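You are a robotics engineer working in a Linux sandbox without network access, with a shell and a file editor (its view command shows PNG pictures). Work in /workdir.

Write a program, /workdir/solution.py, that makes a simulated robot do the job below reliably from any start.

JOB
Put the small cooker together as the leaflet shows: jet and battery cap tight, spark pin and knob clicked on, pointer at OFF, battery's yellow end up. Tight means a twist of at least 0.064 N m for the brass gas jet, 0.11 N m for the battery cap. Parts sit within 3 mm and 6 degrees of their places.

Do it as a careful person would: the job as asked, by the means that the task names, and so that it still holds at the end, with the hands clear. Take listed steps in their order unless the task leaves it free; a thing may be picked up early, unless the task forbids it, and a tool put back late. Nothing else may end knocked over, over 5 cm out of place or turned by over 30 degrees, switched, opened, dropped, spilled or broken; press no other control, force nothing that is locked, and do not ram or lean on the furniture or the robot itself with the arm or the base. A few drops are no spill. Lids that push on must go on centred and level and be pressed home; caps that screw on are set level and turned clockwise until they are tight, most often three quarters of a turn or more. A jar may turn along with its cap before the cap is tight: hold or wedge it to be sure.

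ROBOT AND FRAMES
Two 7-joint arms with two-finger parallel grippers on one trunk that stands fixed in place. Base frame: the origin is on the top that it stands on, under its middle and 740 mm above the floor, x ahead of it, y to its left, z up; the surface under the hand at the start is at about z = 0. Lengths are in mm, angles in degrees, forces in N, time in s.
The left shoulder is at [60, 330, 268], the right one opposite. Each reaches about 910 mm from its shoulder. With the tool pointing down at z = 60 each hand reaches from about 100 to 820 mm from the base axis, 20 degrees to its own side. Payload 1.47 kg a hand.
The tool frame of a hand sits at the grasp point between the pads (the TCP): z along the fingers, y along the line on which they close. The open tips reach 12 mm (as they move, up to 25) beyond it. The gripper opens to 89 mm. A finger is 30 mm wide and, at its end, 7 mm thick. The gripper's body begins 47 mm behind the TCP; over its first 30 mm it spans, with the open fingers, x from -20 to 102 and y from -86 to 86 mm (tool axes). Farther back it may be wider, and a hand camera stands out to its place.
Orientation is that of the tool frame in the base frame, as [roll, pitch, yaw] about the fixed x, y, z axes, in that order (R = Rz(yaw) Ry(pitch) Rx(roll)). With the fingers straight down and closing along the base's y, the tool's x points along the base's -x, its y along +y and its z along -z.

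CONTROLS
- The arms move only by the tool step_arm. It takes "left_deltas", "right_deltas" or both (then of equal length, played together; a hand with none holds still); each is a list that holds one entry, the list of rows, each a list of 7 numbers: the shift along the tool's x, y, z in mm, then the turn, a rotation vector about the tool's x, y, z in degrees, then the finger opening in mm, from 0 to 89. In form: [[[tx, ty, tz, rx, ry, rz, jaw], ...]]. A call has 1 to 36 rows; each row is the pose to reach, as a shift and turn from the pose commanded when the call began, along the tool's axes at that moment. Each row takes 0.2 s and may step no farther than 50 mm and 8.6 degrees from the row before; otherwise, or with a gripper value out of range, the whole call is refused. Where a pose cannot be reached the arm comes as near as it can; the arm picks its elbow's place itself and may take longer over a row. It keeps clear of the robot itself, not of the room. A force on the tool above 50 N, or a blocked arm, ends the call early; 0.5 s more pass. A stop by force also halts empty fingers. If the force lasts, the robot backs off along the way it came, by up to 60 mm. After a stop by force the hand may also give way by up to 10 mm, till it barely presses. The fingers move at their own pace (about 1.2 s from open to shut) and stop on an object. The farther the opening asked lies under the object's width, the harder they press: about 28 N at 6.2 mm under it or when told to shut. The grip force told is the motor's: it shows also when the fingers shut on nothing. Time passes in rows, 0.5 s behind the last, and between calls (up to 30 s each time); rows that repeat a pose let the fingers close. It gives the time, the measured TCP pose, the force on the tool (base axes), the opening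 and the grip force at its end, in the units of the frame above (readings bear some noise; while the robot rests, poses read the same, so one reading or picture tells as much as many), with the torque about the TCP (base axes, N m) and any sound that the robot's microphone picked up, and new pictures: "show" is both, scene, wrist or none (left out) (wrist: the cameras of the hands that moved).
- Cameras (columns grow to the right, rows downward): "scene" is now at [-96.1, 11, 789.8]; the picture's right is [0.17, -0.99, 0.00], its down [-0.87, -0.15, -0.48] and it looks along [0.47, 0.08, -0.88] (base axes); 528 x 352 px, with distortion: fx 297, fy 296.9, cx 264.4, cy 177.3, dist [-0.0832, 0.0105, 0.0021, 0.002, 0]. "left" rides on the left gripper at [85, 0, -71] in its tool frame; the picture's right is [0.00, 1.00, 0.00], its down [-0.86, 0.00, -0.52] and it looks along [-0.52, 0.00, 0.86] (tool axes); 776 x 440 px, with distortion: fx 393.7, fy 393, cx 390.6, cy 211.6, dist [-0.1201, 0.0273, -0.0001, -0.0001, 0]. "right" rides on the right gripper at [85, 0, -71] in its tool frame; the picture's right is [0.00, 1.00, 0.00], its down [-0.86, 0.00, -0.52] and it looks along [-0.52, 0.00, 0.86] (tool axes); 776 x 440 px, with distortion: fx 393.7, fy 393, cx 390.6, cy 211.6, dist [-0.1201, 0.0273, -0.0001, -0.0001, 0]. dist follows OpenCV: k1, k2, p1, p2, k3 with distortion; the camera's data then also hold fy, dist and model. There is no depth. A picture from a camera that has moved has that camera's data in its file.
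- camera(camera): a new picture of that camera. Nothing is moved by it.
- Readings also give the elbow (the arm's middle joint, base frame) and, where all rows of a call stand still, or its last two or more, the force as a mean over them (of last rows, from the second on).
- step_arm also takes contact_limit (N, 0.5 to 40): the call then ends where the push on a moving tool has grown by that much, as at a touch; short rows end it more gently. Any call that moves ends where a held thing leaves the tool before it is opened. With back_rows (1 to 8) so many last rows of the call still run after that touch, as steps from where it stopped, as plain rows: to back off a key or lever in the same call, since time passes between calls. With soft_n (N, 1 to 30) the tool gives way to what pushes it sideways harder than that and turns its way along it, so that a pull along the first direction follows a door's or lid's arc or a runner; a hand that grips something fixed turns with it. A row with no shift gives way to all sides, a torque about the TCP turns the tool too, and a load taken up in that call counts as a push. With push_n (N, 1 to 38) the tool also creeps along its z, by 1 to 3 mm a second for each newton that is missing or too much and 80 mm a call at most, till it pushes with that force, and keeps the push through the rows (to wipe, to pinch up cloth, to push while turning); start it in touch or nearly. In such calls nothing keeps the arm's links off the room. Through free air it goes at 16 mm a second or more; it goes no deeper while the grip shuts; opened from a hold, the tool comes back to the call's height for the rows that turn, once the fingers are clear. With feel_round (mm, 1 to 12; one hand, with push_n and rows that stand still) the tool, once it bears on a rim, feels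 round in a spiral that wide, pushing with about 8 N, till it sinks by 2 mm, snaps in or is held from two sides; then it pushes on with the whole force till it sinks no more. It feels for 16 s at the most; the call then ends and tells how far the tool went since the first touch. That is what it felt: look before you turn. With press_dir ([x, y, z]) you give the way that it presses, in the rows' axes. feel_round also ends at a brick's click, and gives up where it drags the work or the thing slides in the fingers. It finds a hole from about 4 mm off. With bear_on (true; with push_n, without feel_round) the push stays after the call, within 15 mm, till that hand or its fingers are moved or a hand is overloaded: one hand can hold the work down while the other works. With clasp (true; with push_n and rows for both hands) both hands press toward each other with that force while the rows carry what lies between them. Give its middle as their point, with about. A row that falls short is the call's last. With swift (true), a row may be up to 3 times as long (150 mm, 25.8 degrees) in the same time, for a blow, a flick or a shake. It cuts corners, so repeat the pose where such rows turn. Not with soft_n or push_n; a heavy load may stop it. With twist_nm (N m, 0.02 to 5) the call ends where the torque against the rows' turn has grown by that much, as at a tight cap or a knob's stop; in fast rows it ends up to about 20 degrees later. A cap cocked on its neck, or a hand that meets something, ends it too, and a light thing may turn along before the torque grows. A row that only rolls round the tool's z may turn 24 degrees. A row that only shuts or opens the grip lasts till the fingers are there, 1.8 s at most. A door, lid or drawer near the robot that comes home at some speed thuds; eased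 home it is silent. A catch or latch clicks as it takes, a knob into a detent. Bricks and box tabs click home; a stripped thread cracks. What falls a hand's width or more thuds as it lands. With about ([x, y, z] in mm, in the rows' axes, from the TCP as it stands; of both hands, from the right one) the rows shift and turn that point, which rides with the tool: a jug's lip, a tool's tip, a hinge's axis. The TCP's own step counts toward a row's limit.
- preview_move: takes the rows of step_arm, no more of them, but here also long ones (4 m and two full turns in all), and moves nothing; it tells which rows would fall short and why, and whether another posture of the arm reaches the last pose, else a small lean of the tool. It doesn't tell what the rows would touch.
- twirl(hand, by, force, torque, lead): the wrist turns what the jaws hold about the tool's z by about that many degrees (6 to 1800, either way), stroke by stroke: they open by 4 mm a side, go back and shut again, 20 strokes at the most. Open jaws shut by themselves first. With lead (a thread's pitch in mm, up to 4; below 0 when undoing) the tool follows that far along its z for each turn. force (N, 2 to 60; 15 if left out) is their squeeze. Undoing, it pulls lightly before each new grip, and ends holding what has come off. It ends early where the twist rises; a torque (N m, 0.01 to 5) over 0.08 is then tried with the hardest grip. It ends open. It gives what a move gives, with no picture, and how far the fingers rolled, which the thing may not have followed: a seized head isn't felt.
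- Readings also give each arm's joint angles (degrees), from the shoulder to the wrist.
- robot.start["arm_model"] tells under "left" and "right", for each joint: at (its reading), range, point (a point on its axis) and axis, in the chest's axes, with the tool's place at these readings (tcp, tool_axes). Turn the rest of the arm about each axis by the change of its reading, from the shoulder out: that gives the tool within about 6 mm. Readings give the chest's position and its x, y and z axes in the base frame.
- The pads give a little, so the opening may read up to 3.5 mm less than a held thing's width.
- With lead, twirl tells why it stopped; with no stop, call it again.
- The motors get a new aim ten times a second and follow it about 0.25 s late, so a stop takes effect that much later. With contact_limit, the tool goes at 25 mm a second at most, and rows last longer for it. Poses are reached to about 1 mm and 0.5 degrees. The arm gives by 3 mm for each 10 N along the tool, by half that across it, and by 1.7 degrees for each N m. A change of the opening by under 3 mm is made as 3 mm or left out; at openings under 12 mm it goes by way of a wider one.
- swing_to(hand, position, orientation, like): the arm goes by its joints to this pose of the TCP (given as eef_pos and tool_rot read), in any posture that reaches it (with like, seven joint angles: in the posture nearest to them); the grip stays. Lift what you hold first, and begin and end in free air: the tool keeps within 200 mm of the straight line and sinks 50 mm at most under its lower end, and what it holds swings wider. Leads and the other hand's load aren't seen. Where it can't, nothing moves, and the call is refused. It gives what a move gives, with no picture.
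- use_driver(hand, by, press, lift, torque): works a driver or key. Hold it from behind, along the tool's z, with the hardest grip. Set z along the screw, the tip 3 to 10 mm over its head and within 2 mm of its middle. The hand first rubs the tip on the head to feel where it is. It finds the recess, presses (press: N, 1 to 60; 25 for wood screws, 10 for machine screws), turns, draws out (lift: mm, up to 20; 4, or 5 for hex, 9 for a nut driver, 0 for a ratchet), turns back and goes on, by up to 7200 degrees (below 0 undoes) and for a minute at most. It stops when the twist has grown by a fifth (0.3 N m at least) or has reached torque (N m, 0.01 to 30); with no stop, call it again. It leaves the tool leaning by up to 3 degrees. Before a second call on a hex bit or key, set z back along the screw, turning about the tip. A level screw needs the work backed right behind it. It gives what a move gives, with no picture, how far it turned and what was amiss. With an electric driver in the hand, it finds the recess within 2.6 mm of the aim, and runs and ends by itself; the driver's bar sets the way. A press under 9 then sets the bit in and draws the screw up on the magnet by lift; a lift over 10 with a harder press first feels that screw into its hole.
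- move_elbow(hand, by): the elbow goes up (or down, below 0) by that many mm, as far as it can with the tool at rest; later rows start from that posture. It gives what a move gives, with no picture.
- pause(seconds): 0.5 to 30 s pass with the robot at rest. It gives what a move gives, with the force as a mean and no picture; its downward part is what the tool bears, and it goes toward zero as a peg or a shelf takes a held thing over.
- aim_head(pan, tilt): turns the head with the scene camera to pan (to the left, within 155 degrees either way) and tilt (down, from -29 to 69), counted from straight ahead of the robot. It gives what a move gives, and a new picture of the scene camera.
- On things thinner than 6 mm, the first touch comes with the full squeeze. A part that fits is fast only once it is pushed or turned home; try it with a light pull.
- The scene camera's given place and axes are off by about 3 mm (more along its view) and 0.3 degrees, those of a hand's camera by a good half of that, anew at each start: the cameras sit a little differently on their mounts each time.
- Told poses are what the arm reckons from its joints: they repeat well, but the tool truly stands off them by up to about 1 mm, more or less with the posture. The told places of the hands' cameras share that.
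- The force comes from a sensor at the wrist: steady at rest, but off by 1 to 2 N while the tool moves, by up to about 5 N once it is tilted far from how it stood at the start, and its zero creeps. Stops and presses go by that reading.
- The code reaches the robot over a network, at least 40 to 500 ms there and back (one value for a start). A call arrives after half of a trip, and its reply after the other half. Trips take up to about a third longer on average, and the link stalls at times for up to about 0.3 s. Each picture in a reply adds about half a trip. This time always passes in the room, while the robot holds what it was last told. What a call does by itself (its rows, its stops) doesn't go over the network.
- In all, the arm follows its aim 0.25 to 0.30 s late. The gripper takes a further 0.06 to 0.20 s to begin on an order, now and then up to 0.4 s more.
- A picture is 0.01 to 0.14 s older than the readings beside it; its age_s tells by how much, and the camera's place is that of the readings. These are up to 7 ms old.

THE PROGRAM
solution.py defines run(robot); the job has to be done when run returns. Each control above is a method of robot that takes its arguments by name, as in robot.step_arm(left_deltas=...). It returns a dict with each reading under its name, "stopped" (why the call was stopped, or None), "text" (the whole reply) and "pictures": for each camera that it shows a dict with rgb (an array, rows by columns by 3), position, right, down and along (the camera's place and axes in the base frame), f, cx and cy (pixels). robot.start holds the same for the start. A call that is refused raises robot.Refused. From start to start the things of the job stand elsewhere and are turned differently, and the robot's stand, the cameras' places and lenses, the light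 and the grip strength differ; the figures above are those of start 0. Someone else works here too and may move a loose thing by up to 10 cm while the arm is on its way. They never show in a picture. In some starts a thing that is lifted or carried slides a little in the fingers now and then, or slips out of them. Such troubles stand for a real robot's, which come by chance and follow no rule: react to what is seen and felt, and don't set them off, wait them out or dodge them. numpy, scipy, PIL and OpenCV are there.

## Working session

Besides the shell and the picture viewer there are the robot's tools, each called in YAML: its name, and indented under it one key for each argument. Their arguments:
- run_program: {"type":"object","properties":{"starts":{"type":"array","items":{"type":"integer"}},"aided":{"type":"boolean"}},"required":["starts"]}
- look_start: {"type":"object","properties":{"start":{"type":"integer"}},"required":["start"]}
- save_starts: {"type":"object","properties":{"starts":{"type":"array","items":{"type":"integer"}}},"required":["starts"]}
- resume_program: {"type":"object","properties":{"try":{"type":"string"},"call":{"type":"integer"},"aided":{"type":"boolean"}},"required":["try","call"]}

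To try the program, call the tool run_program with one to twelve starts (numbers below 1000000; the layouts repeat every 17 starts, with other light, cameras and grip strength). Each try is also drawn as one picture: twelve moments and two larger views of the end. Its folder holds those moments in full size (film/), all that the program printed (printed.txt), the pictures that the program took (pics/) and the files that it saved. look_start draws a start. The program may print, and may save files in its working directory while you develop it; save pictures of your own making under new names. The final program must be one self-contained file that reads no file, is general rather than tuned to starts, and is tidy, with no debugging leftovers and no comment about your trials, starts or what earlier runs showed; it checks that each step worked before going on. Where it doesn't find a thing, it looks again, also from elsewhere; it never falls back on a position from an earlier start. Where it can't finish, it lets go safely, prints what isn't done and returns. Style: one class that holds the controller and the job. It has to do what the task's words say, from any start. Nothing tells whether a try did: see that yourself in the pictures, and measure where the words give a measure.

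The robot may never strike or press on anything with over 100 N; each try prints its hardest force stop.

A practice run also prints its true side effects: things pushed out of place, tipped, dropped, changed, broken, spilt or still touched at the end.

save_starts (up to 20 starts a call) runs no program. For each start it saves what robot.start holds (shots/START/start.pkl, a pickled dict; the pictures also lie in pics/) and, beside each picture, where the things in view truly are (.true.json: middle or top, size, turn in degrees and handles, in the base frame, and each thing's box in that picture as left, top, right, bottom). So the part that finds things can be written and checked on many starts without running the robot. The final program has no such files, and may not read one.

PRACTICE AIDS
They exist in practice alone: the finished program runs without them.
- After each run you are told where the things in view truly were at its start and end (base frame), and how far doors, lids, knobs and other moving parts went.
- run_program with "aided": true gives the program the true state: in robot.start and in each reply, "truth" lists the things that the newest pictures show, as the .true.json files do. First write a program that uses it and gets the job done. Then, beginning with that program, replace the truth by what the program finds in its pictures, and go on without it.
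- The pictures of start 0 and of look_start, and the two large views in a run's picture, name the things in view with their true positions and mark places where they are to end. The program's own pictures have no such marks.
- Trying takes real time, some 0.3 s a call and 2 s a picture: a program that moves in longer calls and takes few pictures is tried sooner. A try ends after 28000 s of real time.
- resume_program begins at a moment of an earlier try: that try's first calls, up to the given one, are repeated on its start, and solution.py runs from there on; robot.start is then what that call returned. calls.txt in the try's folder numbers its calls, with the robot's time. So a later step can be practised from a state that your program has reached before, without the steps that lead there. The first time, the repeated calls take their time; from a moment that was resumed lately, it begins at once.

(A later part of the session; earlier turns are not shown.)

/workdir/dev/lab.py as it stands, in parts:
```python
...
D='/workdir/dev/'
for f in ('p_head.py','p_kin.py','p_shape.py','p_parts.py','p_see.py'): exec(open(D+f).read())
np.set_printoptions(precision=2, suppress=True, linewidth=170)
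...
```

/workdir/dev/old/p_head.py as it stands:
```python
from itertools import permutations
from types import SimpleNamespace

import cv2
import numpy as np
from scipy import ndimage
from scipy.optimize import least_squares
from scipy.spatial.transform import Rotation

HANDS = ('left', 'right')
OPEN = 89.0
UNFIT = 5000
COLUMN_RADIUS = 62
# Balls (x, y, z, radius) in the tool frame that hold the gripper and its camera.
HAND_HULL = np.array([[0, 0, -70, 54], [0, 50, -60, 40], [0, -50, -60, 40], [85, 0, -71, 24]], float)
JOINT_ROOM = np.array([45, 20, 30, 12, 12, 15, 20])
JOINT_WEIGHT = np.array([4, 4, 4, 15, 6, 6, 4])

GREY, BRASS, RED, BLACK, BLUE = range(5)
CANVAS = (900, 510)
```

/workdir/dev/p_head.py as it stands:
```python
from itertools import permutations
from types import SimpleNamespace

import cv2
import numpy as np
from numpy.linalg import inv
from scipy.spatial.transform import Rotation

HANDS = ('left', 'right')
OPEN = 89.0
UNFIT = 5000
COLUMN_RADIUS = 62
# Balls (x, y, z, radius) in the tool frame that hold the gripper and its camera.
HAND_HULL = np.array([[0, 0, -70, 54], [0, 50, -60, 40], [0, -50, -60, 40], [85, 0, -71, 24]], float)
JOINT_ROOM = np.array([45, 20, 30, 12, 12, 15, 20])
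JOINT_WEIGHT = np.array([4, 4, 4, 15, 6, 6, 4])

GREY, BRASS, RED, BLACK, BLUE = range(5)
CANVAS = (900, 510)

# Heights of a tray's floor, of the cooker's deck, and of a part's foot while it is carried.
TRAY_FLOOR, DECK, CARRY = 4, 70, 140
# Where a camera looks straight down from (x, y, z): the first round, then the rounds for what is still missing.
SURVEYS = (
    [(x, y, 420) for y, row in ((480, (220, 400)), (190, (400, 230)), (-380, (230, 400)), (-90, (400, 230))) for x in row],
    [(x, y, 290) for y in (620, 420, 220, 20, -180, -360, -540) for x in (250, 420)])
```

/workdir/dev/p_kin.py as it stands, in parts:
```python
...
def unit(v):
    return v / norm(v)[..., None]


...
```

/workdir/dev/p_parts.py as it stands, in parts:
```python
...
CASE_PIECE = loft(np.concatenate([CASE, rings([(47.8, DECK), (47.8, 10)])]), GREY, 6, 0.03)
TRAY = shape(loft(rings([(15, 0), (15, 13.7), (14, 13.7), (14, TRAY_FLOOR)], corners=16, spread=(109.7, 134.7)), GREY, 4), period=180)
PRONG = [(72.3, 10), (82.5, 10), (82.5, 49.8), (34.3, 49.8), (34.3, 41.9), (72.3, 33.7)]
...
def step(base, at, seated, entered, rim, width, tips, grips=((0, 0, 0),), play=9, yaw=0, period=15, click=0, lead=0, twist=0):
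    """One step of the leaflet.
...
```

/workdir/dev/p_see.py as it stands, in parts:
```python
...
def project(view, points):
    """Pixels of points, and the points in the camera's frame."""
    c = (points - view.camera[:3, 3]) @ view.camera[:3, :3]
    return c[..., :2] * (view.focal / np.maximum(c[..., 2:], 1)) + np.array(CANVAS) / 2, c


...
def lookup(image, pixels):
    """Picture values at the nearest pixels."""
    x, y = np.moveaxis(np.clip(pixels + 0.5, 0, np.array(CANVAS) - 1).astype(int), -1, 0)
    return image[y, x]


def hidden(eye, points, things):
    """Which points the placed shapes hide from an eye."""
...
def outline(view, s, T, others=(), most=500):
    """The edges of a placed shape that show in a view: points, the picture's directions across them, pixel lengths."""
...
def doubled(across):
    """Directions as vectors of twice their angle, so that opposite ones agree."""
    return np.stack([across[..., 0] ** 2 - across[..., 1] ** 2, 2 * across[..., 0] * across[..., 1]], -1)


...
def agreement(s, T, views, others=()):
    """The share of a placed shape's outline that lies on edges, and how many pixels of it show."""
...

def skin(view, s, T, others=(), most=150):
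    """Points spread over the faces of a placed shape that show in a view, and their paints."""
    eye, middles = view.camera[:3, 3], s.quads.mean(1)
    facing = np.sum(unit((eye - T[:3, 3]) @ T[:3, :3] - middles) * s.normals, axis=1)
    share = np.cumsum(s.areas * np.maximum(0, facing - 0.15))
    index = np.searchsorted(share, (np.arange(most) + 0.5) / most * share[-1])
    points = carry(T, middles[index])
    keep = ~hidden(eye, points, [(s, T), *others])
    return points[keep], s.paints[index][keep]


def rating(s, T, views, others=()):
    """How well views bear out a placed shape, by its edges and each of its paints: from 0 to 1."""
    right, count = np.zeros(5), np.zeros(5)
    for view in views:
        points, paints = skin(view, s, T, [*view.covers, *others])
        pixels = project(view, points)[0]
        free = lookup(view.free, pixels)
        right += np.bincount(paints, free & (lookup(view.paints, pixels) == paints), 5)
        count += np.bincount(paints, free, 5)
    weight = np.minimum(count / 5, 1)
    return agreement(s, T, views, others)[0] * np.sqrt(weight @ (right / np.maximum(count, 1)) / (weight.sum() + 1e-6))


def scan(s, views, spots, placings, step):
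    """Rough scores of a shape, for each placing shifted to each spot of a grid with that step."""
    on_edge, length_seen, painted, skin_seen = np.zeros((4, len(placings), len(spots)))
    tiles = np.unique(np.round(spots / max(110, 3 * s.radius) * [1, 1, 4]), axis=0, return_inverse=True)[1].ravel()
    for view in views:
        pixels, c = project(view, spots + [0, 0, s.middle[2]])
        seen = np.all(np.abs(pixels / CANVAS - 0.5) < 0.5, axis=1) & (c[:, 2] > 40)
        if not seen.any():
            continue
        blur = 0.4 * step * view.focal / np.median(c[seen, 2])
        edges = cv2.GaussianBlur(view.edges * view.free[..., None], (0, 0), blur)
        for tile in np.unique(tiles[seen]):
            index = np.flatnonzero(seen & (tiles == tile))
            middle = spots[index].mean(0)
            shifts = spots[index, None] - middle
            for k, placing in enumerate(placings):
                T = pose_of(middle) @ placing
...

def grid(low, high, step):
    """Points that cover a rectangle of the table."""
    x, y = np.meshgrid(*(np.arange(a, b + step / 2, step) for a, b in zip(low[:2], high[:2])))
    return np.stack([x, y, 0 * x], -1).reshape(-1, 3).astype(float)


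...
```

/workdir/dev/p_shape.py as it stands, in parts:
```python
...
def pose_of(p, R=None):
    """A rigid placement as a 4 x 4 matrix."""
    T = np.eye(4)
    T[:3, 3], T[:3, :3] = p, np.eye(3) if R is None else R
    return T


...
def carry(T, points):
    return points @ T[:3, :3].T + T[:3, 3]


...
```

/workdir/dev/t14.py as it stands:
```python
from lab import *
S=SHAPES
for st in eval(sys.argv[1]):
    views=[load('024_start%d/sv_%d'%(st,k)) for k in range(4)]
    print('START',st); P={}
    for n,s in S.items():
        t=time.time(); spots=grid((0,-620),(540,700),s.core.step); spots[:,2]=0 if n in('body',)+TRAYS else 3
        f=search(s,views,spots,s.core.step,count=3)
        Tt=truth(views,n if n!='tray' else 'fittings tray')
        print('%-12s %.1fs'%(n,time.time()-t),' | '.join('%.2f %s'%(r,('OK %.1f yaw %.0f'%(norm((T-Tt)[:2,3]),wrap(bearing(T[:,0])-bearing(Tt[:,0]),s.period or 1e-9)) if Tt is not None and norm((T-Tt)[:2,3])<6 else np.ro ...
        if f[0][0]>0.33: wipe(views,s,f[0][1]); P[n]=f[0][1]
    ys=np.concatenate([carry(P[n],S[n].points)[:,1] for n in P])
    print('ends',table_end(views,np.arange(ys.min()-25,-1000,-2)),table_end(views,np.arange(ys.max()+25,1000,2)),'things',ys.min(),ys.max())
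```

View /tmp/a.png

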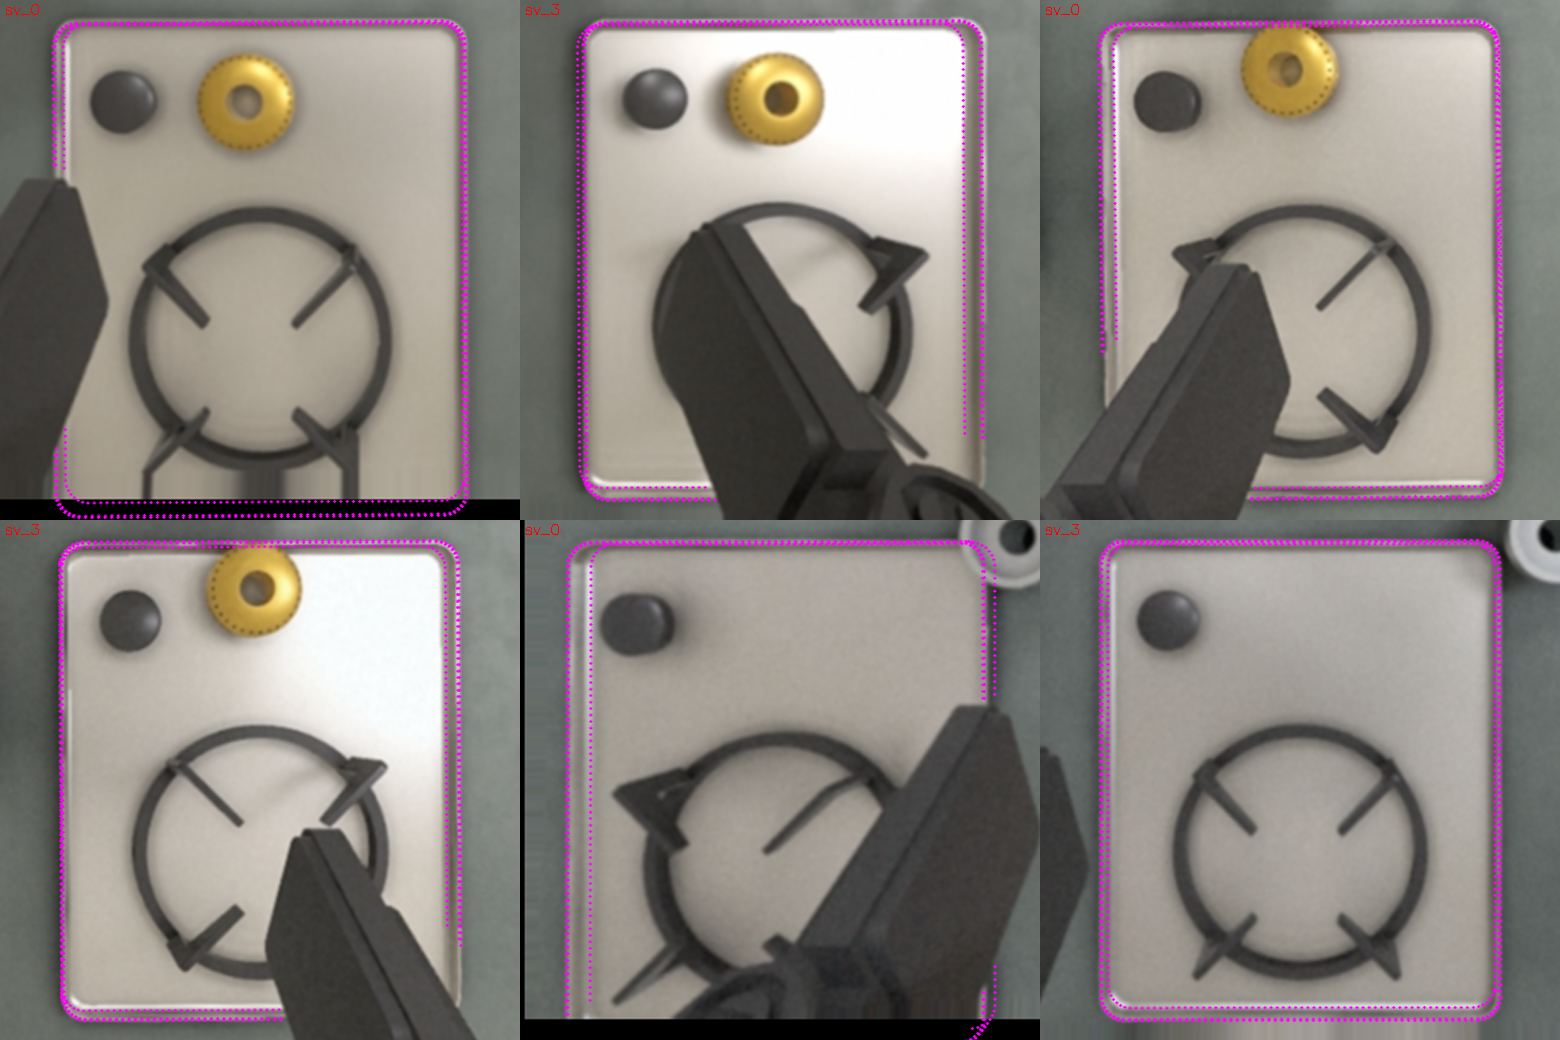

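```bash
cd /workdir/dev; python3 - <<'EOF'
s=open('p_head.py').read()
s=s.replace("GREY, BRASS, RED, BLACK, BLUE = range(5)","GREY, BRASS, RED, BLACK, BLUE, MIRROR = range(6)")
open('p_head.py','w').write(s)
s=open('p_parts.py').read()
s=s.replace("spread=(109.7, 134.7)), GREY, 4)","spread=(109.7, 134.7)), MIRROR, 4)")
open('p_parts.py','w').write(s)
s=open('p_see.py').read()
a=s.index('def skin('); b=s.index('def grid(')
s=s[:a]+'''def skin(view, s, T, others=(), most=150):
    """Points spread over the faces of a placed shape that show in a view, and their paints."""
    eye, count = view.camera[:3, 3], np.arange(most) + 0.5
    facing = np.sum(unit((eye - T[:3, 3]) @ T[:3, :3] - s.quads[:, 0]) * s.normals, axis=1)
    share = np.cumsum(s.areas * np.maximum(0, facing - 0.15))
    index = np.searchsorted(share, count / most * share[-1])
    u, v = 0.2 + 0.6 * (count * [[0.755], [0.570]] % 1)
    points = carry(T, np.einsum('kn,nkj->nj', [(1 - u) * (1 - v), u * (1 - v), u * v, (1 - u) * v], s.quads[index]))
    keep = (s.paints[index] != MIRROR) & ~hidden(eye, points, [(s, T), *others])
    return points[keep], s.paints[index][keep]


def rating(s, T, views, others=()):
    """How well views bear out a placed shape, by its edges and by each of its paints: from 0 to 1."""
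    right, count = np.zeros(5), np.zeros(5)
    for view in views:
        points, paints = skin(view, s, T, [*view.covers, *others])
        pixels = project(view, points)[0]
        free = lookup(view.free, pixels)
        right += np.bincount(paints, free & (lookup(view.paints, pixels) == paints), 5)
        count += np.bincount(paints, free, 5)
    weight = np.minimum(count / 5, 1)
    painted = (weight @ (right / np.maximum(count, 1)) + 0.01) / (weight.sum() + 0.01)
    return agreement(s, T, views, others)[0] * np.sqrt(painted)


def glance(view, image, points, shifts):
    """Picture values at points, for each of many shifts of them."""
    c, moved = project(view, points)[1].astype(np.float32), (shifts @ view.camera[:3, :3]).astype(np.float32)
    x, y, z = (moved[:, k, None] + c[:, k] for k in range(3))
    z = np.maximum(z, 1) / np.float32(view.focal)
    return cv2.remap(image, x / z + CANVAS[0] // 2, y / z + CANVAS[1] // 2, cv2.INTER_NEAREST)


def scan(s, views, spots, placings, step):
    """Rough scores of a shape, for each placing shifted to each spot of a grid with that step."""
    on_edge, length_seen, painted, skin_seen = np.zeros((4, len(placings), len(spots)))
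    tiles = np.round(spots / max(110, 2 * s.radius) * [1, 1, 4]) @ [1, 100, 10000]
    for view in views:
        pixels, c = project(view, spots)
        seen = np.all(np.abs(pixels / CANVAS - 0.5) < 0.55, axis=1) & (c[:, 2] > 40)
        if not seen.any():
            continue
        blur = 0.4 * step * view.focal / np.median(c[seen, 2])
        edges = np.dstack([cv2.GaussianBlur(view.edges * view.free[..., None], (0, 0), blur), view.free])
        paints = (view.paints + 1) * view.free
        for tile in np.unique(tiles[seen]):
            index = np.flatnonzero(seen & (tiles == tile))
            middle = spots[index].mean(0)
            for k, placing in enumerate(placings):
                T = pose_of(middle) @ placing
                points, across, length, _ = outline(view, s, T, most=70)
                found = glance(view, edges, points, spots[index] - middle)
                on_edge[k, index] += np.tensordot(found[..., :2], doubled(across) * length[:, None])
                length_seen[k, index] += found[..., 2] @ length
                points, wanted = skin(view, s, T, most=24)
                if len(points):
                    found = glance(view, paints, points, spots[index] - middle)
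                    painted[k, index] += np.sum(found == wanted + 1, axis=1)
                    skin_seen[k, index] += np.sum(found > 0, axis=1)
    return on_edge / (length_seen + 0.2 * length_seen.max() + 1) * (0.2 + painted / (skin_seen + 1))


'''+s[b:]
open('p_see.py','w').write(s)
EOF
python3 t14.py '(5,8,11)'
```

```text
START 5
body         3.3s 0.61 OK 0.4 yaw -0 | 0.61 OK 0.5 yaw -0 | 0.57 OK 0.5 yaw -1
tray         3.0s 0.80 [353 439] | 0.69 OK 1.0 yaw -0 | 0.48 [421 439]
other tray   3.2s 0.69 [ 334 -216] | 0.46 [ 310 -241] | 0.44 [ 403 -210]
pot stand    0.9s 0.72 OK 0.8 yaw -0 | 0.28 [405 438] | 0.16 [  50 -327]
drip ring    1.1s 0.63 OK 2.6 yaw -0 | 0.51 OK 5.5 yaw -0 | 0.47 [ 388 -174]
collar       0.9s 0.88 OK 0.1 yaw -0 | 0.36 OK 5.2 yaw 0 | 0.30 OK 5.6 yaw -0
flame ring   0.8s 0.83 OK 1.2 yaw 0 | 0.21 [252 423] | 0.19 [253 443]
burner cup   0.7s 0.77 OK 0.3 yaw -0 | 0.30 [118 559] | 0.21 [127 542]
knob         1.3s 0.70 OK 0.5 yaw -1 | 0.28 [252 360] | 0.21 [ 238 -306]
battery cap  0.9s 0.84 OK 0.9 yaw 0 | 0.40 [253 359] | 0.37 [254 353]
crown        0.6s 0.69 OK 1.0 yaw 0 | 0.37 [254 352] | 0.19 [37 -2]
battery      0.8s 0.60 OK 1.2 yaw 0 | 0.19 [ 299 -307] | 0.17 [ 298 -282]
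jet          0.6s 0.60 OK 1.1 yaw 8 | 0.18 [236 427] | 0.06 [263 442]
spark pin    0.6s 0.35 OK 2.5 yaw -0 | 0.24 [111 347] | 0.21 [115 336]
ends -528.4273600395585 797.2749440613356 things -351.4273600395585 582.2749440613356
START 8
body         3.1s 0.65 OK 1.2 yaw -0 | 0.65 OK 1.2 yaw -0 | 0.15 [ 319 -278]
tray         3.3s 0.87 [299 347] | 0.76 OK 0.6 yaw -0 | 0.47 [ 253 -335]
other tray   3.2s 0.76 [ 278 -311] | 0.47 [ 253 -335] | 0.41 [ 326 -309]
pot stand    0.9s 0.80 OK 0.4 yaw 0 | 0.29 [345 341] | 0.13 [ 51 333]
drip ring    0.6s 0.72 OK 1.4 yaw 0 | 0.49 [ 340 -281] | 0.45 [ 335 -272]
collar       0.7s 0.89 OK 0.3 yaw 0 | 0.33 [ 198 -244] | 0.32 [ 193 -234]
flame ring   1.0s 0.66 OK 0.4 yaw 0 | 0.17 [187 334] | 0.17 [177 333]
burner cup   0.8s 0.74 OK 0.5 yaw -0 | 0.33 [ 65 469] | 0.28 [ 71 474]
knob         0.9s 0.76 OK 0.4 yaw -1 | 0.30 [200 267] | 0.21 [ 174 -399]
battery cap  0.7s 0.79 OK 0.4 yaw 0 | 0.42 [201 267] | 0.31 [201 257]
crown        0.6s 0.86 OK 0.5 yaw -0 | 0.44 [ 515 -160] | 0.19 [202 255]
battery      0.6s 0.48 OK 0.6 yaw -0 | 0.20 [ 241 -392] | 0.16 [ 241 -368]
jet          0.6s 0.63 OK 0.4 yaw -0 | 0.14 [186 353] | 0.11 [180 361]
spark pin    0.7s 0.47 [485 167] | 0.34 [499  82] | 0.34 OK 4.5 yaw 0
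ends -627.6695121699106 696.6254571954473 things -436.66951216991066 495.62545719544727
START 11
body         2.7s 0.66 OK 0.9 yaw 0 | 0.66 OK 0.9 yaw 0 | 0.65 OK 1.0 yaw 0
tray         3.4s 0.69 OK 4.4 yaw 0 | 0.67 [353 191] | 0.40 [477 191]
other tray   3.6s 0.67 [353 191] | 0.41 [421 191] | 0.40 [477 191]
pot stand    0.8s 0.74 OK 0.7 yaw 0 | 0.17 [399 205] | 0.15 [  48 -331]
drip ring    0.6s 0.63 OK 0.5 yaw -0 | 0.40 [ 410 -409] | 0.37 [ 403 -415]
collar       0.7s 0.89 OK 0.4 yaw -0 | 0.40 OK 5.1 yaw -0 | 0.31 OK 5.7 yaw -0
flame ring   0.8s 0.51 OK 0.4 yaw -0 | 0.20 [230 295] | 0.13 [236 279]
burner cup   0.8s 0.74 OK 1.0 yaw -0 | 0.33 OK 5.8 yaw -0 | 0.32 [138 180]
knob         1.4s 0.73 OK 0.4 yaw 0 | 0.27 [253 108] | 0.23 [ 228 -540]
battery cap  0.9s 0.77 OK 1.1 yaw -0 | 0.42 [252 109] | 0.29 [255 102]
crown        0.7s 0.84 OK 0.5 yaw 0 | 0.31 [253 116] | 0.27 [254 101]
battery      0.7s 0.32 [ 290 -525] | 0.13 [116 336] | 0.08 [ 319 -284]
jet          0.7s 0.53 OK 0.6 yaw 12 | 0.09 [218 295] | 0.08 [255 276]
spark pin    1.0s 0.24 [115 346] | 0.22 [ 21 367] | 0.21 [ 27 376]
ends -776.2046884518923 547.0089381734002 things -591.2046884518923 318.0089381734002
```

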